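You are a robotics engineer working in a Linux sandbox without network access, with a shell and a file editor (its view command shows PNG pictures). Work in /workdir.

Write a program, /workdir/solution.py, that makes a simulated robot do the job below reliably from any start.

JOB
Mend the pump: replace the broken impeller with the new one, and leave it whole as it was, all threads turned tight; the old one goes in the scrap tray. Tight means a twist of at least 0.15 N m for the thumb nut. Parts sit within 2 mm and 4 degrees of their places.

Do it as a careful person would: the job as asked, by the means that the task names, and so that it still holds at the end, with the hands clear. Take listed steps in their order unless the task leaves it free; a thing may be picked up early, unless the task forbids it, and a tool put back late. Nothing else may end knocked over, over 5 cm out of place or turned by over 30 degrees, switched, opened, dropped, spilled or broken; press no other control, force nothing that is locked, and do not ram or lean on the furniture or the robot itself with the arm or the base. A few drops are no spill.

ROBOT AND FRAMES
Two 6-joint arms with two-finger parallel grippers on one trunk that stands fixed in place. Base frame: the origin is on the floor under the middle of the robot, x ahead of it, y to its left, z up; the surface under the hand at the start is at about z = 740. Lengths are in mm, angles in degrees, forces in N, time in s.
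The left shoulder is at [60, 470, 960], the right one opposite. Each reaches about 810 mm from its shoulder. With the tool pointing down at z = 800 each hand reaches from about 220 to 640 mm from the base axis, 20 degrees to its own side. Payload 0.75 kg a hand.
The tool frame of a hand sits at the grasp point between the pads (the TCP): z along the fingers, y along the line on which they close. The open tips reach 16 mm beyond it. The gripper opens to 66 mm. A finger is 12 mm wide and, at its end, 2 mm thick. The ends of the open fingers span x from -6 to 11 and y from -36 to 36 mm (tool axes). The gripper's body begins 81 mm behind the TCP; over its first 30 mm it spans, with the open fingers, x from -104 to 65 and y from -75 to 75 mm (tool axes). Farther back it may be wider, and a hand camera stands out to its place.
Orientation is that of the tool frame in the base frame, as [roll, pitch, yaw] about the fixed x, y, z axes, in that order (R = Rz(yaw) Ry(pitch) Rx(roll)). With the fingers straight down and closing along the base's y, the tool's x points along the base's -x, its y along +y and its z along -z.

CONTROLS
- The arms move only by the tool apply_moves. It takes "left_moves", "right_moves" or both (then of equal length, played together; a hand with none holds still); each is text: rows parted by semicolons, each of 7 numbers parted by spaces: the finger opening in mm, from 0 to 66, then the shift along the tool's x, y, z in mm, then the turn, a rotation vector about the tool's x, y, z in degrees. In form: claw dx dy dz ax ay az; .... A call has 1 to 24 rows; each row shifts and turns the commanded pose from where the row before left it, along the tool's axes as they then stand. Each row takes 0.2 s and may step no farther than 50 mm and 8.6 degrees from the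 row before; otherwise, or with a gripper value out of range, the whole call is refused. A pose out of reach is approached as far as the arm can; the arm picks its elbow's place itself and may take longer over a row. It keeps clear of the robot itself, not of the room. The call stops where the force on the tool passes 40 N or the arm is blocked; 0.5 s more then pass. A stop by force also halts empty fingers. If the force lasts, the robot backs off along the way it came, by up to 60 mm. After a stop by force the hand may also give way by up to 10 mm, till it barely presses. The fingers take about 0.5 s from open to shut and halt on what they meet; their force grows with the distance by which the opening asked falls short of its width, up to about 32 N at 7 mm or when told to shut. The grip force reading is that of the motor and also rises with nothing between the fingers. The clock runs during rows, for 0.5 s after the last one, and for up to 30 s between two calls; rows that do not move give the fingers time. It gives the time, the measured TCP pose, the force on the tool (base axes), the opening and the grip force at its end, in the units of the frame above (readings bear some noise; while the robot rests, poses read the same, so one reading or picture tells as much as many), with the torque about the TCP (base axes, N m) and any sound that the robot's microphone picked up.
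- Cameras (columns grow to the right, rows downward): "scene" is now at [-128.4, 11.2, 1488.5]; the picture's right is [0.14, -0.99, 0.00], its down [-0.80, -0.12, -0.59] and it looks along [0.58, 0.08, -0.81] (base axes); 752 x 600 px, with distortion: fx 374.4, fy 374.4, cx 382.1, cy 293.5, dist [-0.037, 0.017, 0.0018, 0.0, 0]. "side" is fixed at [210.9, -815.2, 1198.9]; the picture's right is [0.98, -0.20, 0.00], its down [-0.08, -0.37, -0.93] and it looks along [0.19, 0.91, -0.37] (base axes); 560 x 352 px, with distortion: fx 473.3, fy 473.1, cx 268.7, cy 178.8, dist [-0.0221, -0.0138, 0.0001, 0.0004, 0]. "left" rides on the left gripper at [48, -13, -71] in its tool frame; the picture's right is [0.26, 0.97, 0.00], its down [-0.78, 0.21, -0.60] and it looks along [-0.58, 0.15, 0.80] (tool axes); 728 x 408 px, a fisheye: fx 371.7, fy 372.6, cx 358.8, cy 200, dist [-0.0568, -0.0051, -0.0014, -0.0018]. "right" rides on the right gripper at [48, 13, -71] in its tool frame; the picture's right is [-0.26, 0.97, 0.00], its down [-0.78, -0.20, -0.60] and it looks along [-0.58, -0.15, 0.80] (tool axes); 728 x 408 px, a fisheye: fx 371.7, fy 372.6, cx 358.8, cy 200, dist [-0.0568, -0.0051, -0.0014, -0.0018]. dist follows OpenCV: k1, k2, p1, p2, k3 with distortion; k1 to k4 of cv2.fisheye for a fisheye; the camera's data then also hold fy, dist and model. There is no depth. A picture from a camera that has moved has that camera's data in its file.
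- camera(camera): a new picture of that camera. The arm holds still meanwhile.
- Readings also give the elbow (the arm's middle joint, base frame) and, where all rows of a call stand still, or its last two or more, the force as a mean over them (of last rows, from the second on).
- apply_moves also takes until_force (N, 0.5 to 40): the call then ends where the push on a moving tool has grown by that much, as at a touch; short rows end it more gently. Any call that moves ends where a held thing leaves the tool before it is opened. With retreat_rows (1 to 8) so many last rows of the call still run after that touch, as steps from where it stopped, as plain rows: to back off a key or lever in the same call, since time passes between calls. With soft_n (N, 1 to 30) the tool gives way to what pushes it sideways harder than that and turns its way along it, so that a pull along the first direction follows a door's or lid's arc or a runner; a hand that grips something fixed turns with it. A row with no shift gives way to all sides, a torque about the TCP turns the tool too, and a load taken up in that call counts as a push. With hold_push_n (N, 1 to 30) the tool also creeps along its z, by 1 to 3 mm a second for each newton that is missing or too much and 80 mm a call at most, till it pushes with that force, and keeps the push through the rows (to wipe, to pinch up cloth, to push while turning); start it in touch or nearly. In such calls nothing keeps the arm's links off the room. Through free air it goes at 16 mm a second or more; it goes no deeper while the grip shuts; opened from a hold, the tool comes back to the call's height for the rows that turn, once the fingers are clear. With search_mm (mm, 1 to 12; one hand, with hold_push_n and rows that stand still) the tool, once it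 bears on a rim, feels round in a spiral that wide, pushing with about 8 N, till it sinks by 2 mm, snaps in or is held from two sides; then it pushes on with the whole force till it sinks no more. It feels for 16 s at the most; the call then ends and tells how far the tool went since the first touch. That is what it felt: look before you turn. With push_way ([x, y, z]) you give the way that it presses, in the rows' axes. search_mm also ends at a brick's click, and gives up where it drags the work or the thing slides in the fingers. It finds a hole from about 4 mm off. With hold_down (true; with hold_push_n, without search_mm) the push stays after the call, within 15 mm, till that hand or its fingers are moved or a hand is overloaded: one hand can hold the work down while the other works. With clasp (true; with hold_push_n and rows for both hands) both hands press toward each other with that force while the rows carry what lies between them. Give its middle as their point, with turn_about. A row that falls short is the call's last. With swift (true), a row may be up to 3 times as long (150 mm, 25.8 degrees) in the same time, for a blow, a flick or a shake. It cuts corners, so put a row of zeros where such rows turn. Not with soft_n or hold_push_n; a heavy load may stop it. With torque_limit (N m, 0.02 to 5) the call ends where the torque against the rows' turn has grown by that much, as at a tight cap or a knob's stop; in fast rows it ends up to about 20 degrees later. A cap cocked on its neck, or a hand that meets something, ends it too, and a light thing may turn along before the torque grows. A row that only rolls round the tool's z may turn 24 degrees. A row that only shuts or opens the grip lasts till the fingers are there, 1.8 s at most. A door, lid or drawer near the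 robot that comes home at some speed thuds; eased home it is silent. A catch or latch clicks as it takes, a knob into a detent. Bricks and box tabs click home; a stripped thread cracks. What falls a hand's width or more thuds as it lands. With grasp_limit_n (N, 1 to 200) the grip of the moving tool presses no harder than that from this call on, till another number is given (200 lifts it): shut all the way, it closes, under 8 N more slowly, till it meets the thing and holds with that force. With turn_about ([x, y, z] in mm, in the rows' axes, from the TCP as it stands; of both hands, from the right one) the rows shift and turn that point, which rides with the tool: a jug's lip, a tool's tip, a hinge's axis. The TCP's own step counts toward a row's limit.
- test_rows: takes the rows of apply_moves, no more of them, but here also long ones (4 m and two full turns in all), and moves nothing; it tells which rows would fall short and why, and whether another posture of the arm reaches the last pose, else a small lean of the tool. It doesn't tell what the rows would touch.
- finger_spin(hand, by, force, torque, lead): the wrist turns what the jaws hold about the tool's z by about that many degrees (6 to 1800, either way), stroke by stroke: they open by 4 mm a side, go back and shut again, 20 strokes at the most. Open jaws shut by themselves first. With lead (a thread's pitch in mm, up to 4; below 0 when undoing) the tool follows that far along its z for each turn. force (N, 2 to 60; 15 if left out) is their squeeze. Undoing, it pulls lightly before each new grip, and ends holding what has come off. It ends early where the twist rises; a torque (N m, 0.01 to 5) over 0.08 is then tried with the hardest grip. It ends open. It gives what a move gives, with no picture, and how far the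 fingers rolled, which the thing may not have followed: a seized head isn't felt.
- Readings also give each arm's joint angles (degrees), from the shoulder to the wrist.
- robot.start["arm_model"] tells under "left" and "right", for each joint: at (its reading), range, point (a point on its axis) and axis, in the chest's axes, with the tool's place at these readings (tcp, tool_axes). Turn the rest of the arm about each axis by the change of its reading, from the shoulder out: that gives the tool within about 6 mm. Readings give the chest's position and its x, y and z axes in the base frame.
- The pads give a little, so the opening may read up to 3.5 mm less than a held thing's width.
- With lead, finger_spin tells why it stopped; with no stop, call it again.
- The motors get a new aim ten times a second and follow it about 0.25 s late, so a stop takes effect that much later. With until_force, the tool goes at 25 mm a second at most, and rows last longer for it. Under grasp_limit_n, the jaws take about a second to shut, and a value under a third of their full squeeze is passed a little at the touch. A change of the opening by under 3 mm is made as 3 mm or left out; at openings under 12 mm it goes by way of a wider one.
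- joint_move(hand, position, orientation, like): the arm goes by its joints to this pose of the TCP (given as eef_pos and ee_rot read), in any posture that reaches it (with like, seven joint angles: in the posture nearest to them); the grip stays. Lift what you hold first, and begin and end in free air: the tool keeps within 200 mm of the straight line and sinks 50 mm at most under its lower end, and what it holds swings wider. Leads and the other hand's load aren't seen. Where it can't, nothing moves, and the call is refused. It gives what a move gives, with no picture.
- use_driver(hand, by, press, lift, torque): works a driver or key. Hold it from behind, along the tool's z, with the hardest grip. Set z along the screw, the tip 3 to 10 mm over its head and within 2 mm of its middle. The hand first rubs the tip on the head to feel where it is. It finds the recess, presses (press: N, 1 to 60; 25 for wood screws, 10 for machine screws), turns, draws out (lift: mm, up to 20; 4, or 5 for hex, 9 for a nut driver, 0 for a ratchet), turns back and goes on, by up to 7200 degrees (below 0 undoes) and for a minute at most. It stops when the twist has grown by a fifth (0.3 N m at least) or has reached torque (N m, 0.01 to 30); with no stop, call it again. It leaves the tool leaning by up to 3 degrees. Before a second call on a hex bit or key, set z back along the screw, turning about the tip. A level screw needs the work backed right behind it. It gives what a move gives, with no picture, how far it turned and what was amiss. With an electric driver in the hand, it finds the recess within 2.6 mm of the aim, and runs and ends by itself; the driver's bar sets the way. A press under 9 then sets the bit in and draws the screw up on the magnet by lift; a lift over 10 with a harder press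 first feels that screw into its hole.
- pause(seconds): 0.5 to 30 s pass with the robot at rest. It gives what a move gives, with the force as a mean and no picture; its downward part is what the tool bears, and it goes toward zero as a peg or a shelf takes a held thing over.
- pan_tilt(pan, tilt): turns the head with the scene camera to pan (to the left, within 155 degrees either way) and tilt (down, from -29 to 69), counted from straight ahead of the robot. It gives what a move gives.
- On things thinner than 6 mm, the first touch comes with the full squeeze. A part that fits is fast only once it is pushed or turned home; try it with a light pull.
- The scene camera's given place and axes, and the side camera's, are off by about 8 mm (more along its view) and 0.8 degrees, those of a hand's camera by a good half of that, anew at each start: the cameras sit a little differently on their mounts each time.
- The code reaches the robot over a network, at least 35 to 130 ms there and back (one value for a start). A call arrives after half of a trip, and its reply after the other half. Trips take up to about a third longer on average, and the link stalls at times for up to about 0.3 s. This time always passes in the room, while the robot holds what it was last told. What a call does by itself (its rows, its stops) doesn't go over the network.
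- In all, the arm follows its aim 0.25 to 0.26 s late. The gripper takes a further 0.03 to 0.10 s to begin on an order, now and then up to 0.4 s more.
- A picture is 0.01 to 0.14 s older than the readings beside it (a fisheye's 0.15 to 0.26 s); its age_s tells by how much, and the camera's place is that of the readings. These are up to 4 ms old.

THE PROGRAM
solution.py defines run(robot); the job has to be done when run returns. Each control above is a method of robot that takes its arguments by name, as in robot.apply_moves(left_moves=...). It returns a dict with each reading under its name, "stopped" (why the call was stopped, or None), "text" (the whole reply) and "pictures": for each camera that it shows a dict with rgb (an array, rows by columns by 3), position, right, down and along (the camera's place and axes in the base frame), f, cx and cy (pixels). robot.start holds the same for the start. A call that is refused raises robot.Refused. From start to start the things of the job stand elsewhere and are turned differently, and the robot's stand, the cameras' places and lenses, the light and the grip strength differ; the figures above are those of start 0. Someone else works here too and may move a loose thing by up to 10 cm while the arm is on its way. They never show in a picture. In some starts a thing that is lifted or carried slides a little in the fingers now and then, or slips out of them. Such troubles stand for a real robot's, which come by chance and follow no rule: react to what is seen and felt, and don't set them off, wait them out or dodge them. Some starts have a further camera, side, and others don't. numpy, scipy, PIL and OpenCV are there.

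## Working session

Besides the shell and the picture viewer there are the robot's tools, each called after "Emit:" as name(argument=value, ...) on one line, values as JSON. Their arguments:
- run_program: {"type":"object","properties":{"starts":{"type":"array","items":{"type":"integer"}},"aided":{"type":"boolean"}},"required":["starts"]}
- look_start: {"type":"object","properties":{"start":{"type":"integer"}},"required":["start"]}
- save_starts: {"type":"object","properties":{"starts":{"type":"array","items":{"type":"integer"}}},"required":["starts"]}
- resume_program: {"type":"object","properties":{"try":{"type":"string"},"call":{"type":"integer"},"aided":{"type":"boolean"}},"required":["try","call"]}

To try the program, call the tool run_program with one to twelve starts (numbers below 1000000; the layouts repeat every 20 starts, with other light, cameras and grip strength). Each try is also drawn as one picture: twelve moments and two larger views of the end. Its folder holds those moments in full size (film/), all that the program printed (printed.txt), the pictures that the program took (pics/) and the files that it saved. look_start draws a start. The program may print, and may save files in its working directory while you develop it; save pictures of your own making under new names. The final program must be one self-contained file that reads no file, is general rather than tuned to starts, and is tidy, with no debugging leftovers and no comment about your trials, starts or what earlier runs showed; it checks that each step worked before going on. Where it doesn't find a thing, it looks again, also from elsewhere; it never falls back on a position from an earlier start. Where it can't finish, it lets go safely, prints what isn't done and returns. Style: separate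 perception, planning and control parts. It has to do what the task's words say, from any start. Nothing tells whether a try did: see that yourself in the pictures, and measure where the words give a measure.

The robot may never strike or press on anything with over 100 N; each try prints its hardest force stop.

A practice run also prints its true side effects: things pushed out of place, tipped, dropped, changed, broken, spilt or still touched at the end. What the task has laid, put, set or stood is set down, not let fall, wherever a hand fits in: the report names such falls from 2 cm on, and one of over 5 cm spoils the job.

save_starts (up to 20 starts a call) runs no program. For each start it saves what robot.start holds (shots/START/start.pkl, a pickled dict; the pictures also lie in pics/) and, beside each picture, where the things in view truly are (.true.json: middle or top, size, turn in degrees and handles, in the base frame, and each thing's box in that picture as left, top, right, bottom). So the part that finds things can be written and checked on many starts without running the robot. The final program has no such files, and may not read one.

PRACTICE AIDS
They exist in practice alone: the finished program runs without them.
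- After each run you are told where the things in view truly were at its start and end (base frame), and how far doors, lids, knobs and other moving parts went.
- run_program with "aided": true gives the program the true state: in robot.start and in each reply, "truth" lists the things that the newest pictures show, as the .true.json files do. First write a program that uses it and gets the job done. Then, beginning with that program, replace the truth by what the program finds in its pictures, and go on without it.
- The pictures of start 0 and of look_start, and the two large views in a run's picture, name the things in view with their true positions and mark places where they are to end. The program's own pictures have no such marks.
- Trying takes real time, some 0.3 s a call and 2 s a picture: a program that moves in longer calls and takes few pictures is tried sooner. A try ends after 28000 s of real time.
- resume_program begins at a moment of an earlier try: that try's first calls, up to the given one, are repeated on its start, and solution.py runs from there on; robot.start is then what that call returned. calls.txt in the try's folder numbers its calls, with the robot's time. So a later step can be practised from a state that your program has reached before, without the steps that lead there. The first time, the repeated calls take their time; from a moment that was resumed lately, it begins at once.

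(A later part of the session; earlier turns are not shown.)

```bash
cd /workdir && cat src/40_plan.py src/50_arm.py
```

```text
# ======================================================================================================
# Planning: what lies where, how to hold a part, and where to lay it aside
# ======================================================================================================

PINCH = np.array([1.0, 0.0, 10.0])
EASY_STRETCH, FULL_STRETCH = 580.0, 590.0
STROKE_OPENING = 33.0
RELAY_COST = 14.0


class Part:
    """A loose part: how it is gripped, where it belongs on the pump, and where it is.

    Pinch is the height of the grip over its foot. At the height of the mouth the foot meets its stud or shaft, and
    at that of the rest it comes to lie by itself. It looks the same after a turn by the period (0: by any angle).
    """

    def __init__(self, name, shape, seat, *, pinch, width, opening, squeeze, radius, mouth, rest, period):
        self.name, self.shape, self.seat = name, shape, seat
        self.pinch, self.width, self.opening, self.squeeze = pinch, width, opening, squeeze
        self.radius, self.mouth, self.rest, self.period = radius, mouth, rest, period
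        self.height = max(solid[4] for solid in shape.solids)
        self.hover = raised(seat, mouth + 4 - seat[2, 3])
        self.mounted = True
        self.frame = None
        self.arm = self.held = None
        self.undone = 0.0

    def fills(self, gap):
        return abs(gap - self.width) < 3.5

    @property
    def lying(self):
        return not self.mounted and self.arm is None and self.frame is not None

    @property
    def yaws(self):
        return np.arange(0, self.period, 12) if self.period else (0,)

    def doubt(self, sideways, height, tilt, yaw):
        return doubt_of(sideways, height, tilt, yaw if self.period else 0.01)


class Bench:
    """What is known of the things on the table."""

    def __init__(self):
        self.nuts = [Part("thumb nut", NUT, shift(*stud + NUT_SEAT * UP), pinch=31.5, width=23.0, opening=36,
                          squeeze=24, radius=12, mouth=88, rest=78, period=0) for stud in STUDS]
        self.cover = Part("cover", COVER, shift(0, 0, FLANGE), pinch=47, width=33.5, opening=54, squeeze=200,
                          radius=66, mouth=88, rest=FLANGE, period=360)
        impeller = partial(Part, seat=shift(0, 0, IMPELLER_SEAT), pinch=20.5, width=12.5, opening=30, squeeze=200,
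                           radius=24, mouth=84, rest=72.5)
        self.old = impeller("broken impeller", OLD_IMPELLER, period=0)
        self.new = impeller("new impeller", NEW_IMPELLER, period=90)
        self.new.mounted = False
        self.parts = self.nuts + [self.cover, self.old, self.new]
        self.pump = self.board = self.tray = self.room = None

    def load_of(self, arm):
        return next((part for part in self.parts if part.arm is arm), None)

    def pump_shape(self, unsure=None, without=False):
        """The pump as it now looks. An unsure nut only hides things; on request the part is left out."""
        shape = BASE if self.cover.mounted else MOTOR
        for part in self.nuts + [self.cover] if self.cover.mounted else (self.old, self.new):
            if part.mounted and not (without and part is unsure):
                shape = shape.plus(part.shape, part.seat, edges=part is not unsure or part not in self.nuts)
            elif part in self.nuts and not part.mounted:
                shape = shape.plus(STUD, part.seat)
        return shape

    def taken(self, frame, but):
        """Whether another part is known to be at this place."""
        return any(part is not but and (part.mounted or part.lying) and apart(frame, self.place_of(part)) < 20
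                   for part in self.parts)

    def obstacles(self, but):
        shape = Shape().plus(MOTOR, self.pump, edges=False)
        for part in self.parts:
            if part is not but and (part.mounted or part.lying):
                shape = shape.plus(part.shape, self.place_of(part), edges=False)
        return shape

    def place_of(self, part):
        return self.pump @ part.seat if part.mounted else part.frame

    def top(self):
        return TABLE + (FLANGE + self.cover.height if self.cover.mounted else IMPELLER_SEAT + self.old.height)

    def level(self, point):
        """The height of the surface at this point."""
        if outside(self.board, point, 105, 150) < 0:
            return TABLE + BOARD_FLOOR
        return TABLE + (TRAY_FLOOR if outside(self.tray, point, 75, 60) < 0 else 0.0)

    def crowding(self, part, points, taken):
        """By how much the part, stood at each point, would lack room to its neighbours and to edges."""
        on_board = carry(inv(self.board), points)
        gaps = [np.abs(outside(self.board, points, 102, 147)) - 10, outside(self.tray, points, 75, 60) - 12,
                outside(self.pump, points, 75, 65) - 6, 100 + on_board[:, 0], 600 - on_board[:, 0],
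                160 + on_board[:, 1], 175 - on_board[:, 1]]
        gaps += [norm((on_board - peg)[:, :2], axis=1) - 13 for peg in BOARD_PEGS]
        for other, frame in [(other, other.frame) for other in self.parts if other.lying and other is not part] + taken:
            elbow_room = 12 if self.cover in (part, other) else 34
            gaps.append(norm(points[:, :2] - frame[:2, 3], axis=1) - other.radius - elbow_room)
        return np.maximum(0, part.radius - np.min(gaps, axis=0))


def outside(frame, points, half_x, half_y):
    """How far the points lie outside an oblong; inside it, the value is negative."""
    return (np.abs(carry(inv(frame), points)[..., :2]) - (half_x, half_y)).max(-1)


def grasp(point, heading, lean):
    return pose(tool_axes(heading, lean), point) @ shift(*-PINCH)


def stretch(arm, tool):
    return norm(carry(tool, (0, 0, -HAND)) - arm.shoulder)


def lean_for(arm, point, heading):
    """The least lean of the hand that brings the point within easy reach."""
    leans = np.radians(np.arange(46))[:, None]
    wrists = point + (HAND + PINCH[2]) * (np.cos(leans) * UP - np.sin(leans) * polar(1, heading))
    reached = norm(wrists - arm.shoulder, axis=1) <= EASY_STRETCH
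    return float(reached.argmax()) if reached.any() else 90.0


def within_reach(arm, tool):
    """The pose, leaned farther if the arm would be overstretched."""
    across = polar(1, bearing(tool[:3, 3] - arm.shoulder) - 90)
    for lean in range(40):
        leaned = pose(turn(lean * across) @ tool[:3, :3], tool[:3, 3])
        if stretch(arm, leaned) <= FULL_STRETCH:
            break
    return leaned


def lean_of(part):
    """By how much the hand leans while the part in it is upright."""
    return 180 - tilt_of(part.held)


def hand_for(part, frame, heading=None):
    """The hand's pose that brings the held part to the frame; with a heading, the part is turned to suit it."""
    if heading is not None:
        frame = frame @ pose(about_z(heading - heading_of(frame @ inv(part.held))))
    return frame @ inv(part.held)


def viewpoint(arm, point, depth, swing=0.0):
    """A pose from which the hand's camera has the point in clear view, about this far beyond the fingers."""
    heading = bearing(point - arm.shoulder) + swing
    for lean in range(0, 40, 2):
        tool = pose(tool_axes(heading, lean), point) @ shift(0.36 * (depth - 60), 0, -depth)
        if stretch(arm, tool) <= EASY_STRETCH - 10:
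            break
    return tool


def hand_points(gap):
    """Points on the outside of the fingers, the gripper's body and its camera."""
    body = [(x, y, -81) for x in np.linspace(-104, 65, 9) for y in np.linspace(-75, 75, 8)]
    camera = [(x, y, -54) for x in (45, 68) for y in np.linspace(-38, 38, 6)]
    return np.vstack([web(hull, 7) for hull in finger_hulls(gap)] + [body, camera])


class Hold:
    """A way for an arm to hold a part: the hand's heading and lean, and how awkward that is."""

    def __init__(self, arm, heading, lean, cost):
        self.arm, self.heading, self.lean, self.cost = arm, heading, lean, cost

    def tool(self, part, frame):
        return grasp(carry(frame, part.pinch * UP), self.heading, self.lean)


def plan_hold(bench, arm, part, frame, least_lean=0.0, headings=None, rise=0.0):
    """The easiest hold of the part at the frame that also allows lifting it by the rise."""
    point = carry(frame, part.pinch * UP)
    azimuth = bearing(point - arm.shoulder)
    obstacles, hand = bench.obstacles(part), hand_points(part.opening)
    holds = []
    for heading in azimuth + np.arange(-90, 91, 10) if headings is None else headings:
        lean = max(least_lean, lean_for(arm, point + rise * UP, heading))
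        tool = grasp(point, heading, lean)
        joints, clearance = backward(tool, arm.shoulder), obstacles.clearance(carry(tool, hand))
        cost = lean + 0.02 * abs(wrap(heading - azimuth)) + max(0, abs(joints[5]) - 130) + max(0, 20 - joints[4])
        holds.append(Hold(arm, heading, lean, cost + 0.5 * max(0, 12 - clearance) + 4 * max(0, 3 - clearance)))
    return min(holds, key=lambda hold: hold.cost)


def plan_transfer(bench, arm, part, source, goal):
    """The hold in which to take the part, so that the same grip can bring it to the goal."""
    yaw = bearing(source[:, 0])
    if part is bench.cover and goal[2, 3] > TABLE + FLANGE:
        holds = []
        for offset in range(0, 360, 15):
            there = plan_hold(bench, arm, part, goal, headings=[bearing(goal[:, 0]) + offset])
            holds.append(plan_hold(bench, arm, part, source, there.lean, [yaw + offset]))
            holds[-1].cost += there.cost - there.lean
        return min(holds, key=lambda hold: hold.cost)
    there = plan_hold(bench, arm, part, goal)
    between_vanes = yaw + np.arange(45, 360, 90)[:, None] + (-15, 0, 15)
    hold = plan_hold(bench, arm, part, source, there.lean, between_vanes.ravel() if part is bench.new else None, 20)
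    hold.cost += plan_hold(bench, arm, part, goal, hold.lean).cost - hold.lean
    return hold


def plan_spot(bench, part, arms, lean, taken=()):
    """The best free place to stand the part within reach of these arms at this lean, and how poor a place it is."""
    points = GRID[::2, ::2].reshape(-1, 3)
    from_pump = norm(points - bench.pump[:3, 3], axis=1)
    costs = 3 * bench.crowding(part, points, list(taken)) + 0.005 * from_pump
    costs += 0.5 * np.maximum(0, (150 if part in bench.nuts else 115) - from_pump)
    costs += 14 * np.maximum(0, 1 - bench.room[::2, ::2].ravel() / (part.radius + 12)) ** 2
    farthest = EASY_STRETCH - 6 + HAND * np.sin(np.radians(lean))
    for arm in arms:
        radius = norm(points[:, :2] - arm.shoulder[:2], axis=1)
        costs += np.maximum(0, radius - farthest) + 0.2 * np.maximum(0, 280 + 9 * lean - radius)
    point = points[costs.argmin()]
    return shift(point[0], point[1], bench.level(point)), costs.min()


def can_bring(part, goal):
    heading = None if part.period == 360 else bearing(goal[:3, 3] - part.arm.shoulder)
    return stretch(part.arm, hand_for(part, goal, heading)) < FULL_STRETCH


def plan_route(bench, arms, part, goal):
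    """How to take the part for the goal, and the spot on which to hand it over if that is easier than going direct."""
    def easiest(start, end):
        return min((plan_transfer(bench, arm, part, start, end) for arm in arms), key=lambda hold: hold.cost)

    direct = easiest(bench.place_of(part), goal)
    routes = [(direct.cost, direct, None)]
    for lean in (0, 6, 12, 18, 24) if direct.cost > RELAY_COST else ():
        spot, poorness = plan_spot(bench, part, arms, lean)
        first, second = easiest(bench.place_of(part), spot), easiest(spot, goal)
        if first.arm is not second.arm:
            routes.append((max(first.cost, second.cost) + poorness + 3, first, spot))
    return min(routes, key=lambda route: route[0])[1:]


def plan_removal(bench, arms, part):
    """The hold in which to take a nut or the cover off, and where to stand it. Nuts leave room for the cover."""
    taken = [] if part is bench.cover else [(bench.cover, plan_removal(bench, arms, bench.cover)[1])]
    options = []
    for arm in arms:
        for least_lean in (0, 5, 10, 15):
            hold = plan_hold(bench, arm, part, bench.pump @ part.hover, least_lean)
            spot, poorness = plan_spot(bench, part, [arm], hold.lean, taken)
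            options.append((hold.cost + poorness, hold, spot))
    return min(options, key=lambda option: option[0])[1:]


def plan_scrap_spot(bench, arms):
    """The middle of the tray, or a nearer place on its floor if that is a long reach."""
    points = [carry(bench.tray, (x, y, TRAY_FLOOR)) for x in (0, -30, 30) for y in (0, -15, 15)]
    return shift(*min(points, key=lambda point: max(560, min(norm((point - arm.shoulder)[:2]) for arm in arms))))


def in_tray(bench, frame):
    return outside(bench.tray, frame[:3, 3], 75, 60) < -10


def plan_sweep(bench, nut, arm, tool):
    """The angles of the last joint between which the fingers clear the pump and still sit well on the nut."""
    obstacles, hand = bench.obstacles(nut), hand_points(STROKE_OPENING)
    middle = arm.joints_for(tool)[5]
    ends = []
    for way in (-5, 5):
        roll = 0
        while abs(middle + roll + way) < 163:
            rolled = tool @ pose(about_z(roll + way))
            if abs(roll) >= 20 and (obstacles.clearance(carry(rolled, hand)) < 1.5 or abs(rolled[2, 1]) > 0.22):
                break
            roll += way
        ends.append(middle + roll)
    return ends


# ======================================================================================================
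# Control: the arms
# ======================================================================================================


class Trouble(Exception):
    """A step did not work."""


class PumpGone(Trouble):
    """The pump has to be found anew."""


class Arm:
    """One arm. Its poses are true ones: the joint offsets learnt from the pictures are allowed for."""

    SIDE_RUN = np.array([3.0, 0, 0, 3.0, 0, 3.0])
    FRICTION = np.array([0.15, 0.65, 0.5, 0.2, 0.2, 0.3])
    DOWNWARD = np.array([-1.0, 1, 1, -1, -1, -1])
    TRIM = np.array([-0.05, -0.55, 0.0, -0.2, -0.2, -0.3])

    def __init__(self, robot, side):
        self.robot, self.side = robot, side
        start = robot.start
        self.shoulder = np.array(start["chest position"]) + start["arm_model"][side]["point"][1]
        self.home = pose(tool_axes(0), (330, 400 if side == "left" else -400, 1020))
        self.offsets = np.array([0.0, -1.0, 1.5, 0.0, -1.5, 0.0])
        self.trim = self.TRIM.copy()
        self.take_readings(start)
        self.aim, self.wanted = self.read.copy(), self.joints
        self.claw = 66.0
        self.given_mount = inv(self.read) @ View(start["pictures"][side]).camera
        self.mount = self.given_mount

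    def take_readings(self, reply):
        axes = Rotation.from_euler("xyz", reply[self.side + "_ee_rot"], degrees=True).as_matrix()
        self.read = pose(axes, reply[self.side + "_eef_pos"])
        self.gap = reply[self.side + "_finger_gap"]
        self.twist = axes[:, 2] @ reply[self.side + "_torque"]
        self.reply = reply

    @property
    def joints(self):
        return backward(self.read, self.shoulder)

    @property
    def tool(self):
        return forward(self.joints + self.offsets, self.shoulder)

    def joints_for(self, tool):
        return backward(tool, self.shoulder) - self.offsets

    def halted(self, expected=False):
        """Whether the last call ended early, which leaves the command where the arm is."""
        early = bool(self.reply["stopped"]) or "out of reach" in self.reply["text"]
        if early:
            self.aim, self.wanted = self.read.copy(), self.joints
        if self.reply["stopped"] and not expected:
            raise Trouble(f"the {self.side} arm stopped: {self.reply['stopped']}")
        return early

    def play(self, rows, may_stop=False, **options):
        """Plays the rows and tells whether all of them ran."""
        for first in range(0, len(rows), 24):
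            batch = np.round(rows[first:first + 24], 3)
            text = "; ".join(" ".join("%.3f" % value for value in row) for row in batch)
            self.take_readings(self.robot.apply_moves(**{self.side + "_moves": text}, **options))
            self.claw = batch[-1][0]
            if self.halted(may_stop):
                return False
            for row in batch:
                self.aim = self.aim @ step(row[1:])
        return True

    def steer(self, commands, **options):
        """Leads the commanded pose through these joint angles."""
        rows, at = [], self.aim
        for command in commands:
            whole = step_of(inv(at) @ forward(command, self.shoulder))
            count = int(max(1, np.ceil(norm(whole[:3]) / 49), np.ceil(norm(whole[3:]) / 8.5)))
            stations = [at @ step(whole * k / count) for k in range(count + 1)]
            rows += [(self.claw, *step_of(inv(a) @ b)) for a, b in zip(stations, stations[1:])]
            at = stations[-1]
        return self.play(rows, **options)

    def jump(self, command):
        """Commands these joint angles outright, which also clears the drift that rows leave."""
        self.aim = forward(command, self.shoulder)
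        self.take_readings(self.robot.joint_move(
            hand=self.side, position=self.aim[:3, 3].tolist(), like=list(self.reply[self.side + "_joint angles"]),
            orientation=Rotation.from_matrix(self.aim[:3, :3]).as_euler("xyz", degrees=True).tolist()))
        self.wanted = self.joints
        self.halted()

    def led(self, joints, way):
        """What to command so that joints that turn this way (-1 to 1) come to rest at these angles."""
        return joints + self.trim + (way - self.DOWNWARD) * self.FRICTION

    def move(self, *tools, pace=40.0, **options):
        """Goes straight from pose to pose, leading each joint by its friction."""
        commands = []
        for tool in tools:
            at = forward(self.wanted + self.offsets, self.shoulder)
            whole = step_of(inv(at) @ tool)
            count = int(max(1, np.ceil(norm(whole[:3]) / pace), np.ceil(norm(whole[3:]) / 8)))
            for k in range(1, count + 1):
                before, self.wanted = self.wanted, self.joints_for(at @ step(whole * k / count))
                swing = (self.wanted - before) * count
                commands.append(self.led(self.wanted, np.clip(swing / (0.25, 0.25, 0.25, 2, 0.25, 1), -1, 1)))
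        return self.steer(commands, **options)

    def sink(self, tool):
        """Goes on down to a pose below."""
        self.jump(self.joints_for(tool) + self.trim)

    def settle(self, tool, point=PINCH, within=1.0, height=22.0):
        """Comes down onto the pose till the given point of the hand rests on its goal.

        The joints stick and slip, so that small corrections fail; each attempt takes a whole new run-up.
        """
        for attempt in range(10):
            aside = self.joints_for(within_reach(self, raised(tool, height + 20))) + self.SIDE_RUN
            self.move(raised(tool, height), forward(aside + self.offsets, self.shoulder), pace=15)
            self.sink(raised(tool, height))
            self.sink(tool)
            miss = norm((carry(self.tool, point) - carry(tool, point)) * (1, 1, 0.4))
            if miss < within * (1 + 0.08 * attempt):
                return
            self.trim += (self.joints_for(tool) - self.joints) * np.clip(miss / 2, 0.4, 1.0)
            self.trim = np.clip(self.trim, self.TRIM - 1.5, self.TRIM + 1.5)
        if miss > 2 + within:
            self.trim = self.TRIM.copy()
            raise Trouble(f"the {self.side} hand does not get to its place")

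    def relax(self, share=1.0):
        """Takes the lead off the joints, so that they neither creep nor push."""
        self.wanted = self.joints
        self.steer([self.led(self.wanted, (1 - share) * self.DOWNWARD)])

    def grip(self, claw, **options):
        self.play([(claw, 0, 0, 0, 0, 0, 0)] * 2, **options)

    def roll(self, angle, claw, rate=23.9, lead=0.0, **options):
        """Sets the fingers, then rolls the hand, following a thread with this lead. Tells whether it got through."""
        count = max(1, int(np.ceil(abs(angle) / rate)))
        rows = [(claw, 0, 0, 0, 0, 0, 0)] + [(claw, 0, 0, lead * angle / 360 / count, 0, 0, angle / count)] * count
        through = self.play(rows, **options)
        self.wanted = self.joints
        return through

    def roll_to(self, angle, claw):
        self.roll(angle - backward(self.aim, self.shoulder)[5], claw)

    def rest(self):
        self.take_readings(self.robot.pause(seconds=0.5))

    def picture(self):
        self.rest()
        return View(self.robot.camera(camera=self.side)["pictures"][self.side])

    def look(self):
        view = self.picture()
        self.read = view.camera @ inv(self.given_mount)
        view.camera = self.tool @ self.mount
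        view.cover_up([carry(inv(self.mount), hull) for hull in finger_hulls(self.gap)])
        return view

    def learn_mount(self):
        """Learns how the camera sits on the hand, and tells whether that worked."""
        view = self.picture()
        self.given_mount = inv(self.read) @ view.camera
        fit = find_fingers(view, self.read, self.gap)
        if fit.good(0.7, 80):
            self.mount = inv(fit.frame) @ view.camera
        return fit.good(0.7, 80)
```

```bash
cd /workdir && cat src/60_skills.py
```

```text
# ======================================================================================================
# Control: finding, taking, setting down and fitting parts
# ======================================================================================================


class Eyes:
    """Moves the cameras about and keeps the bench up to date. One arm works while the other waits at home."""

    def __init__(self, robot):
        self.robot = robot
        self.arms = [Arm(robot, "left"), Arm(robot, "right")]
        self.bench = Bench()
        self.calibration = Calibration(self.arms)
        self.slip = np.zeros(3)

    def travel(self, arm, goal):
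        """Goes up, over everything that stands on the table, and down to the goal."""
        for other in self.arms:
            if other is not arm and goal is not arm.home:
                self.go_home(other)
        load = self.bench.load_of(arm)
        level = self.bench.top() + 22 + (load.pinch + 12 if load else 18)
        start, end = (raised(at, max(0, level - at[2, 3])) for at in (arm.tool, goal))
        legs = [(start, 20), (end, 25 if load else 40)] if apart(start, end) > 15 else []
        for tool, pace in legs + [(goal, 20)]:
            tool = within_reach(arm, tool)
            if norm(step_of(inv(arm.tool) @ tool)) > 6:
                arm.move(tool, pace=pace)

    def go_home(self, arm):
        if norm((arm.tool - arm.home)[:3, 3]) > 40:
            self.travel(arm, arm.home)

    def scenes(self):
        """Pictures from the head with the arms out of the way, each from another angle."""
        for turn_to in (None, (18, 45), (-18, 45), (0, 52)):
            for arm in self.arms:
                self.go_home(arm)
            if turn_to:
                self.robot.pan_tilt(pan=turn_to[0], tilt=turn_to[1])
            self.robot.pause(seconds=0.5)
            yield Scene(self.robot.camera(camera="scene")["pictures"]["scene"], self.slip)

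    def survey(self):
        """Finds the board, the tray and the free room, and the pump if it is not yet known."""
        bench = self.bench
        for scene in self.scenes():
            bench.board, bench.tray = newest(scene.board(), bench.board), newest(scene.tray(), bench.tray)
            if bench.pump is None:
                bench.pump = scene.closed_pump(bench.pump_shape())
            if bench.board is not None and bench.tray is not None and bench.pump is not None:
                bench.room = scene.room()
                return
        raise Trouble("the pump, the board or the tray is not in sight")

    def calibrate(self, arm):
        """Learns how the camera sits and how far the joints are off, from three views of the pump."""
        for inward in (0, 120, 220):
            self.travel(arm, shift(0, -np.sign(arm.shoulder[1]) * inward, 0) @ arm.home)
            if arm.learn_mount():
                break
        for depth, swing in ((160, 0), (120, 40), (120, -40)):
            self.travel(arm, viewpoint(arm, carry(self.bench.pump, 70 * UP), depth, swing))
            self.sight_pump(arm, arm.look())

    def align_head(self):
        """Learns how far the head's camera is off, from where it shows the pump."""
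        seen = next(self.scenes()).closed_pump(self.bench.pump_shape())
        if seen is not None and apart(seen, self.bench.pump) < 40:
            self.slip += (self.bench.pump - seen)[:3, 3]

    def sight_pump(self, arm, view, unsure=None):
        """Where the pump stands as seen from this hand."""
        bench = self.bench
        fit = see_pump(view, bench.pump_shape(unsure), bench.pump)
        if not fit.good(0.4, 25):
            raise PumpGone("the pump is not where it was")
        bench.pump = self.calibration.learn(arm, view, fit, bench.pump)
        return fit.frame

    def find_pump(self):
        bench = self.bench
        for scene in self.scenes():
            fit = hunt(scene.view, bench.pump_shape(), bench.pump, 120, range(-45, 46, 5))[0]
            if fit.good(0.4):
                bench.pump = standing(fit.frame, TABLE)
                self.calibration.forget_pump()
                return

    def sight_held(self, part):
        """Measures how the part sits in the fingers, and gives the picture with the part left out."""
        view = part.arm.look()
        fit = see_held(view, part, part.arm.tool)
        if not part.fills(part.arm.gap) or not fit.good(0.4, 25):
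            raise Trouble(f"the {part.name} does not sit in the fingers")
        part.held = inv(part.arm.tool) @ fit.frame
        view.cover_up([carry(inv(view.camera) @ fit.frame, hull) for hull in part.shape.hulls()])
        return view

    def sight_mounted(self, arm, part, play):
        """Where a part stands on the pump, and how it lies to its seat. It may stand higher by about the play."""
        view = arm.look()
        seat = self.sight_pump(arm, view, part) @ part.seat
        shape = part.shape.plus(self.bench.pump_shape(part, without=True), inv(part.seat), edges=False)
        fit = locate(view, shape, raised(seat, play / 2), part.doubt(0.7, play, 0.5, 2))
        if not fit.good(0.4, 25):
            raise Trouble(f"the {part.name} is not on the pump")
        return fit.frame, step_of(inv(seat) @ fit.frame)

    def sight_standing(self, arm, part, radius):
        """Updates the place of a part that stands on the table, and tells whether it is there."""
        fit = see_standing(arm.look(), part, part.frame, radius)
        found = fit.good() and not self.bench.taken(fit.frame, part)
        if found:
            part.frame = standing(fit.frame, fit.frame[2, 3])
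        return found

    def visit(self, arm, part):
        """Looks down on the place of a part, and tells whether it is there."""
        arm.claw = part.opening
        self.travel(arm, viewpoint(arm, carry(part.frame, part.height * UP), 80))
        return self.sight_standing(arm, part, 30)

    def search(self, part):
        """Looks for a part with the head, and checks each likely place with a hand."""
        bench = self.bench
        last = part.frame
        for scene in self.scenes():
            around = raised(bench.board, BOARD_FLOOR) if last is None else last
            guesses = [guess for guess in scene.candidates(part, around) if not bench.taken(guess, part)]
            for guess in guesses[:3]:
                part.frame = standing(guess, bench.level(guess[:3, 3]))
                if self.visit(min(self.arms, key=lambda arm: norm(guess[:3, 3] - arm.shoulder)), part):
                    return
        part.frame = last
        raise Trouble(f"the {part.name} is nowhere to be seen")

    def sight_tray(self, arm):
        """Looks at the tray from the hand, and tells whether it is about where it was."""
        bench, load = self.bench, self.bench.load_of(arm)
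        view = self.sight_held(load) if load else arm.look()
        guess = hunt(view, TRAY, bench.tray, 30, range(-12, 13, 4))[0].frame
        fit = refine(view, TRAY, guess, doubt_of(4, 2, 1, 3))
        if fit.good(0.4, 25):
            bench.tray = standing(fit.frame, TABLE)
        return fit.good(0.4, 25)


class Hands(Eyes):
    """What the robot can do with a part."""

    FEELERS = [(0, 0, 0)] * 2 + [polar(radius, angle) for radius in (0.8, 1.5) for angle in range(0, 1800, 144)[:5]]

    def let_go(self, part):
        """Opens the fingers and draws the hand straight up."""
        arm = part.arm
        arm.relax()
        arm.grip(part.opening)
        part.arm = None
        arm.move(raised(arm.tool, 25), pace=8)

    def take(self, part, hold):
        """Takes the part from the table or off the pump. Tells whether it came free."""
        arm, bench = hold.arm, self.bench
        arm.claw = part.opening
        self.travel(arm, raised(hold.tool(part, bench.place_of(part)), 45))
        if part.mounted:
            self.sight_pump(arm, arm.look(), part)
        arm.settle(raised(hold.tool(part, bench.place_of(part)), 24), within=3)
        if part.mounted:
            frame = self.sight_mounted(arm, part, 4 if part in bench.nuts else 1)[0]
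        elif self.sight_standing(arm, part, 8):
            frame = part.frame
        else:
            raise Trouble(f"the {part.name} is gone")
        arm.settle(hold.tool(part, frame))
        arm.relax(0.5)
        arm.grip(0, grasp_limit_n=part.squeeze)
        if not part.fills(arm.gap):
            raise Trouble(f"the fingers did not close on the {part.name}")
        start = arm.tool
        if part.mounted and part in bench.nuts:
            arm.move(raised(start, 7), pace=2)
            if arm.tool[2, 3] < start[2, 3] + 3:
                arm.relax()
                arm.grip(part.opening)
                return False
        part.arm, part.held, part.mounted = arm, inv(start) @ frame, False
        arm.move(raised(start, 26), pace=3)
        arm.move(within_reach(arm, raised(start, 45)), pace=10)
        self.sight_held(part)
        return True

    def set_down(self, part, spot):
        """Lowers the part till it touches, and lets go."""
        arm, bench = part.arm, self.bench
        heading = plan_hold(bench, arm, part, spot, lean_of(part)).heading
        self.travel(arm, hand_for(part, raised(spot, 30), heading))
        try:
            self.sight_held(part)
            clear = 8
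        except Trouble:
            if not part.fills(arm.gap):
                raise
            clear = 24
        goal = hand_for(part, spot, heading)
        arm.move(raised(goal, clear), pace=8)
        lag = arm.tool[2, 3] - goal[2, 3] - clear
        for height in range(clear - 11 if clear < 12 else clear - 5, -25, -4):
            arm.move(raised(goal, height - lag), pace=3)
            if arm.tool[2, 3] > goal[2, 3] + height + 2.5:
                break
        part.frame = standing(arm.tool @ part.held, spot[2, 3])
        self.let_go(part)
        if not self.sight_standing(arm, part, 8):
            print(f"The {part.name} does not stand where it was set down.")

    def fetch(self, part, goal):
        """Gets the part into a hand that can bring it to the goal, by way of the table if no one arm does both."""
        bench = self.bench
        for _ in range(4):
            if part.arm:
                if can_bring(part, goal):
                    return
                hold = Hold(part.arm, 0, lean_of(part), 0)
                spot = plan_spot(bench, part, self.arms, hold.lean)[0]
            else:
                if not part.mounted:
                    if part.frame is None or not self.visit(plan_route(bench, self.arms, part, goal)[0].arm, part):
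                        self.search(part)
                hold, spot = plan_route(bench, self.arms, part, goal)
                self.take(part, hold)
            if spot is not None:
                self.set_down(part, spot)
        raise Trouble(f"the {part.name} cannot be brought to its place")

    def sight_both(self, part):
        """The pump's place, and the pose of the held part in the pump's frame."""
        pump = self.sight_pump(part.arm, self.sight_held(part))
        return pump, inv(pump) @ part.arm.tool @ part.held

    def dock(self, part):
        """Threads the held part onto its studs or shaft, and lowers it till it rests."""
        arm, bench = part.arm, self.bench
        hover = part.hover
        heading = None if part is bench.cover else plan_hold(bench, arm, part, bench.pump @ hover, lean_of(part)).heading
        self.travel(arm, hand_for(part, raised(bench.pump @ hover, 35), heading))
        pump, _ = self.sight_both(part)
        inward = polar(0.25, bearing(arm.shoulder - pump[:3, 3]))
        for feeler in self.FEELERS:
            aim = shift(*inward + feeler)
            for attempt in range(4):
                arm.settle(hand_for(part, aim @ pump @ hover, heading), part.held[:3, 3], 0.35 if attempt else 0.8)
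                pump, _ = self.sight_both(part)
                miss = step_of(inv(aim @ pump @ hover) @ arm.tool @ part.held)
                if norm(miss[:2]) < 0.5 and abs(miss[2]) < 2 and (heading is not None or abs(miss[5]) < 0.6):
                    break
            goal = hand_for(part, aim @ pump @ hover, heading)
            arm.sink(raised(goal, -9))
            if self.height_of(part) < part.mouth - 2.2:
                for push in (3, 8):
                    arm.move(raised(arm.tool, part.rest - self.height_of(part) - push), pace=3)
                    if self.height_of(part) < part.rest + 1.8:
                        return
            arm.move(raised(goal, 6), pace=3)
        raise Trouble(f"the {part.name} does not go on")

    def height_of(self, part):
        """How high the held part is in the pump's frame. The arm may be bent by a touch, so it learns nothing."""
        view = self.sight_held(part)
        fit = see_pump(view, self.bench.pump_shape(), self.bench.pump)
        return (inv(fit.frame if fit.good(0.4, 25) else self.bench.pump) @ part.arm.tool @ part.held)[2, 3]

    def press_home(self, part):
        """Presses the part on till it holds against a light pull."""
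        arm = part.arm
        for force in (28, 33, 37):
            arm.move(raised(arm.tool, -46), pace=2, until_force=force, may_stop=True)
            arm.relax()
            pressed = arm.tool
            arm.move(raised(pressed, 9), pace=2)
            if arm.tool[2, 3] < pressed[2, 3] + 4 and self.height_of(part) < part.seat[2, 3] + 1.5:
                return
        raise Trouble(f"the {part.name} does not snap on")

    def strokes(self, nut, way):
        """Readies the open hand for one stroke after another, and gives the arm and the range of its roll."""
        bench = self.bench
        hold = min((plan_hold(bench, arm, nut, bench.place_of(nut)) for arm in self.arms), key=lambda hold: hold.cost)
        arm = hold.arm
        arm.claw = STROKE_OPENING
        self.travel(arm, raised(hold.tool(nut, bench.place_of(nut)), 45))
        self.sight_pump(arm, arm.look(), nut)
        for _ in range(40):
            arm.settle(raised(hold.tool(nut, bench.place_of(nut)), 26), within=3)
            tool = hold.tool(nut, raised(self.sight_mounted(arm, nut, 4)[0], 0.5 * way))
            arm.settle(tool, within=0.7)
            arm.relax(0.5)
            low, high = plan_sweep(bench, nut, arm, tool)
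            middle, undone = arm.joints[5], nut.undone
            while True:
                yield arm, low, middle, high
                drift = carry(arm.tool, PINCH) - carry(tool, PINCH) - UP * (nut.undone - undone) * LEAD / 360
                if norm(drift[:2]) > 2.5 or abs(drift[2]) > 2.5 or not nut.fills(arm.gap):
                    break
            arm.roll_to(middle, STROKE_OPENING)
        raise Trouble("the hand does not stay on the thumb nut")

    def stroke(self, nut, arm, start, angle, **options):
        """Turns the nut by one stroke, and tells whether the hand got through."""
        arm.roll_to(start, STROKE_OPENING)
        before = arm.joints[5]
        through = arm.roll(angle, 0, lead=LEAD, may_stop=True, **options)
        if nut.fills(arm.gap):
            nut.undone -= arm.joints[5] - before
        return through

    def leave_nut(self, arm, middle):
        arm.roll_to(middle, STROKE_OPENING)
        arm.move(raised(arm.tool, 25), pace=8)

    def unscrew(self, nut, angle):
        """Undoes the nut till it has been turned back by this angle in all."""
        for arm, low, middle, high in self.strokes(nut, -1):
            self.stroke(nut, arm, high, low - high, grasp_limit_n=200 if nut.undone < 100 else 24)
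            if nut.undone >= angle:
                return self.leave_nut(arm, middle)

    def screw_tight(self, nut):
        """Runs the nut down and turns it till the twist is well over what counts as tight."""
        limit = 0.1
        for arm, low, middle, high in self.strokes(nut, 1):
            angle = min(high - low, max(100, nut.undone - 100))
            start = np.clip(middle - angle / 2, low, high - angle)
            through = self.stroke(nut, arm, start, angle, grasp_limit_n=20, torque_limit=limit)
            if through and nut.undone > -60:
                continue
            if self.try_twist(nut, arm, middle) > TIGHT + 0.06:
                self.leave_nut(arm, middle)
                if self.sight_mounted(arm, nut, 2)[1][2] < 1.5:
                    nut.undone = 0.0
                    return
                raise Trouble("the thumb nut binds before it is down")
            limit = min(0.18, limit + 0.02 * (not through))
            if nut.undone < -2500:
                raise Trouble("the thumb nut does not get tight")

    def try_twist(self, nut, arm, middle):
        """Turns the nut on slowly with a firm grip, and gives the twist beyond the wrist's own friction."""
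        arm.roll_to(middle - 22, STROKE_OPENING)
        arm.roll(12, STROKE_OPENING, rate=3)
        friction = arm.twist
        arm.roll(18, 0, rate=3, grasp_limit_n=29)
        return abs(arm.twist - friction) * nut.fills(arm.gap)
```

```bash
cd /workdir && cat src/70_job.py src/37_sight.py
```

```text
# ======================================================================================================
# The job
# ======================================================================================================


class Job(Hands):
    """The steps of the job. Each can be begun anew from whatever state a mishap has left."""

    def steps(self):
        bench = self.bench
        steps = [("find the things", self.prepare)]
        steps += [(f"take off thumb nut {k + 1}", partial(self.remove, nut)) for k, nut in enumerate(bench.nuts)]
        steps += [("take off the cover", partial(self.remove, bench.cover)),
                  ("put the broken impeller in the scrap tray", self.scrap),
                  ("press the new impeller on", partial(self.mount, bench.new)),
                  ("put the cover on", partial(self.mount, bench.cover))]
        steps += [(f"screw thumb nut {k + 1} tight", partial(self.mount, nut)) for k, nut in enumerate(bench.nuts)]
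        return steps

    def prepare(self):
        self.survey()
        for arm in self.arms:
            self.calibrate(arm)
        self.align_head()

    def remove(self, part):
        """Takes a nut or the cover off the pump and stands it on a free spot."""
        bench = self.bench
        if part.mounted or part.arm:
            self.survey()
        if part.arm:
            return self.set_down(part, plan_spot(bench, part, [part.arm], lean_of(part))[0])
        for angle in THREAD + np.array([60, 600, 1300, 2400]):
            if not part.mounted:
                return
            if part in bench.nuts and part.undone < angle:
                self.unscrew(part, angle)
            hold, spot = plan_removal(bench, self.arms, part)
            if self.take(part, hold):
                return self.set_down(part, spot)
        raise Trouble(f"the {part.name} does not come off")

    def scrap(self):
        bench, part = self.bench, self.bench.old
        self.survey()
        if not (part.lying and in_tray(bench, part.frame)):
            self.fetch(part, plan_scrap_spot(bench, self.arms))
            arm = part.arm
            self.travel(arm, within_reach(arm, viewpoint(arm, carry(bench.tray, 15 * UP), 150)))
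            if not self.sight_tray(arm):
                self.survey()
            self.set_down(part, plan_scrap_spot(bench, [arm]))
        arm = min(self.arms, key=lambda arm: norm(bench.tray[:3, 3] - arm.shoulder))
        if not self.visit(arm, part):
            self.search(part)
        self.travel(arm, viewpoint(arm, carry(bench.tray, 15 * UP), 150))
        self.sight_tray(arm)
        if not in_tray(bench, part.frame):
            raise Trouble("the broken impeller is not in the tray")

    def mount(self, part):
        """Puts a part on the pump and makes it fast."""
        bench = self.bench
        if not part.mounted:
            self.fetch(part, bench.pump @ part.hover)
            self.dock(part)
            if part is bench.new:
                self.press_home(part)
                part.seat = part.seat @ pose(about_z(bearing((inv(bench.pump) @ part.arm.tool @ part.held)[:, 0])))
            arm, part.mounted, part.undone = part.arm, True, THREAD
            self.let_go(part)
            if part not in bench.nuts:
                off = self.sight_mounted(arm, part, 2)[1]
                if norm(off[:3]) > 2.5:
                    raise Trouble(f"the {part.name} does not sit right")
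        if part in bench.nuts:
            self.screw_tight(part)

    def recover(self, trouble):
        """Brings the hands out of the work, and notes a part that was lost from the fingers."""
        bench = self.bench
        for arm in self.arms:
            arm.rest()
            part = bench.load_of(arm)
            if part and not part.fills(arm.gap):
                frame = arm.tool @ part.held
                part.arm, part.frame = None, standing(frame, bench.level(frame[:3, 3]))
            if not bench.load_of(arm):
                arm.grip(min(66, max(arm.gap + 10, 30)))
            if apart(arm.tool, arm.home) > 40:
                arm.move(within_reach(arm, raised(arm.tool, 30)), pace=5)
        if isinstance(trouble, PumpGone):
            self.find_pump()

    def persist(self, action, attempts=5):
        """Does a step, beginning it anew after each mishap. Tells whether it was done."""
        trouble = None
        for _ in range(attempts):
            try:
                if trouble:
                    self.recover(trouble)
                action()
                return True
            except (Trouble, self.robot.Refused) as mishap:
                trouble = mishap
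                print(f"Mishap: {mishap}.")
        return False

    def withdraw(self):
        """Sets down whatever is still held and takes the hands away."""
        for arm in self.arms:
            part = self.bench.load_of(arm)
            if part:
                self.set_down(part, plan_spot(self.bench, part, [arm], lean_of(part))[0])
            self.go_home(arm)


def run(robot):
    job = Job(robot)
    steps = job.steps()
    while steps and job.persist(steps[0][1]):
        print(f"Done: {steps.pop(0)[0]}.")
    if steps:
        job.persist(partial(job.recover, None))
        print("Not done: " + "; ".join(name for name, _ in steps) + ".")
    job.persist(job.withdraw)
# ======================================================================================================
# Perception: the parts as a hand's camera shows them
# ======================================================================================================


def see_pump(view, shape, expected):
    """Fits the pump near its expected place, and failing that, farther round about."""
    near = passed_on(doubt_of(2, 2, 1, 1), view.camera, expected) + doubt_of(1.5, 1, 0.1, 1.5)
    fit = locate(view, shape, expected, near)
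    for radius in (35, 120):
        if fit.share < 0.45:
            guess = hunt(view, shape, expected, radius, range(-radius // 3, radius // 3 + 1, 6))[0].frame
            wide = passed_on(doubt_of(5, 5, 2.5, 2.5), view.camera, guess) + doubt_of(4, 2, 0.1, 3)
            fit = max(fit, locate(view, shape, guess, wide, 0.65), key=lambda fit: fit.share * fit.good(0))
    return fit


def see_standing(view, part, expected, radius):
    """Fits a part that stands upright within the radius of its expected place."""
    doubt = part.doubt(3, 1.5, 0.7, 4)
    fit = refine(view, part.shape, expected, doubt)
    if fit.share < 0.65 or radius > 10:
        for guess in hunt(view, part.shape, expected, radius, part.yaws, 4)[:2]:
            fit = max(fit, locate(view, part.shape, guess.frame, doubt, 0.65), key=lambda fit: fit.share * fit.good(0))
    return fit


def see_held(view, part, tool):
    """Fits a part between the fingers, where it may have slid or swung along the pads."""
    expected = tool @ part.held
    for play in (1, 3):
        slides = np.diag(np.square([1.5 * play, 0.7, 1.5 * play, 1.2, 3 * play, 0.01]))
        doubt = passed_on(slides, tool @ shift(*PINCH), expected) + part.doubt(0.1, 0.1, 0.1, 2 * play)
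        fit = locate(view, part.shape, expected, doubt, 0.7)
        if fit.good():
            break
    return fit


class Calibration:
    """A Kalman filter over the joint offsets of both arms and the pump's place, fed by sightings of the pump."""

    def __init__(self, arms):
        self.arms = arms
        self.doubt = np.diag(np.square([1, 1, 1, 2.5, 2.5, 2.5] * 2 + [12, 12, 5]))

    def forget_pump(self):
        self.doubt[12:, 12:] += np.diag(np.square([40, 40, 15]))

    def learn(self, arm, view, fit, pump):
        """Corrects the arms, the view and the fit, and gives the pump's new place."""
        first = 6 * self.arms.index(arm)
        slots = np.r_[first:first + 6, 12:15]
        local, joints, middle = inv(view.camera) @ fit.frame, arm.joints, shift(0, 0, 100)

        def mismatch(state):
            seen = forward(joints + state[:6], arm.shoulder) @ arm.mount @ local
            return step_of(inv(upright(state[6], state[7], TABLE, state[8]) @ middle) @ seen @ middle)

        self.doubt += np.diag(np.square([0.03] * 12 + [0.5, 0.5, 0.3]))
        prior = np.r_[self.arms[0].offsets, self.arms[1].offsets, pump[:2, 3], bearing(pump[:, 0])]
        state = prior.copy()
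        for attempt in range(4):
            error = mismatch(state[slots])
            slopes = np.zeros((6, 15))
            slopes[:, slots] = np.stack([mismatch(state[slots] + 0.01 * axis) - error for axis in np.eye(9)], 1) / 0.01
            weights = inv(slopes @ self.doubt @ slopes.T + doubt_of(1.0, 1.0, 0.35, 0.3) + fit.spread)
            if attempt == 0 and error @ weights @ error > 30:
                self.forget_pump()
                continue
            gain = self.doubt @ slopes.T @ weights
            state = prior - gain @ (error + slopes @ (prior - state))
        self.doubt -= gain @ slopes @ self.doubt
        self.arms[0].offsets, self.arms[1].offsets = state[:6], state[6:12]
        view.camera = arm.tool @ arm.mount
        fit.frame = view.camera @ local
        return upright(state[12], state[13], TABLE, state[14])
```

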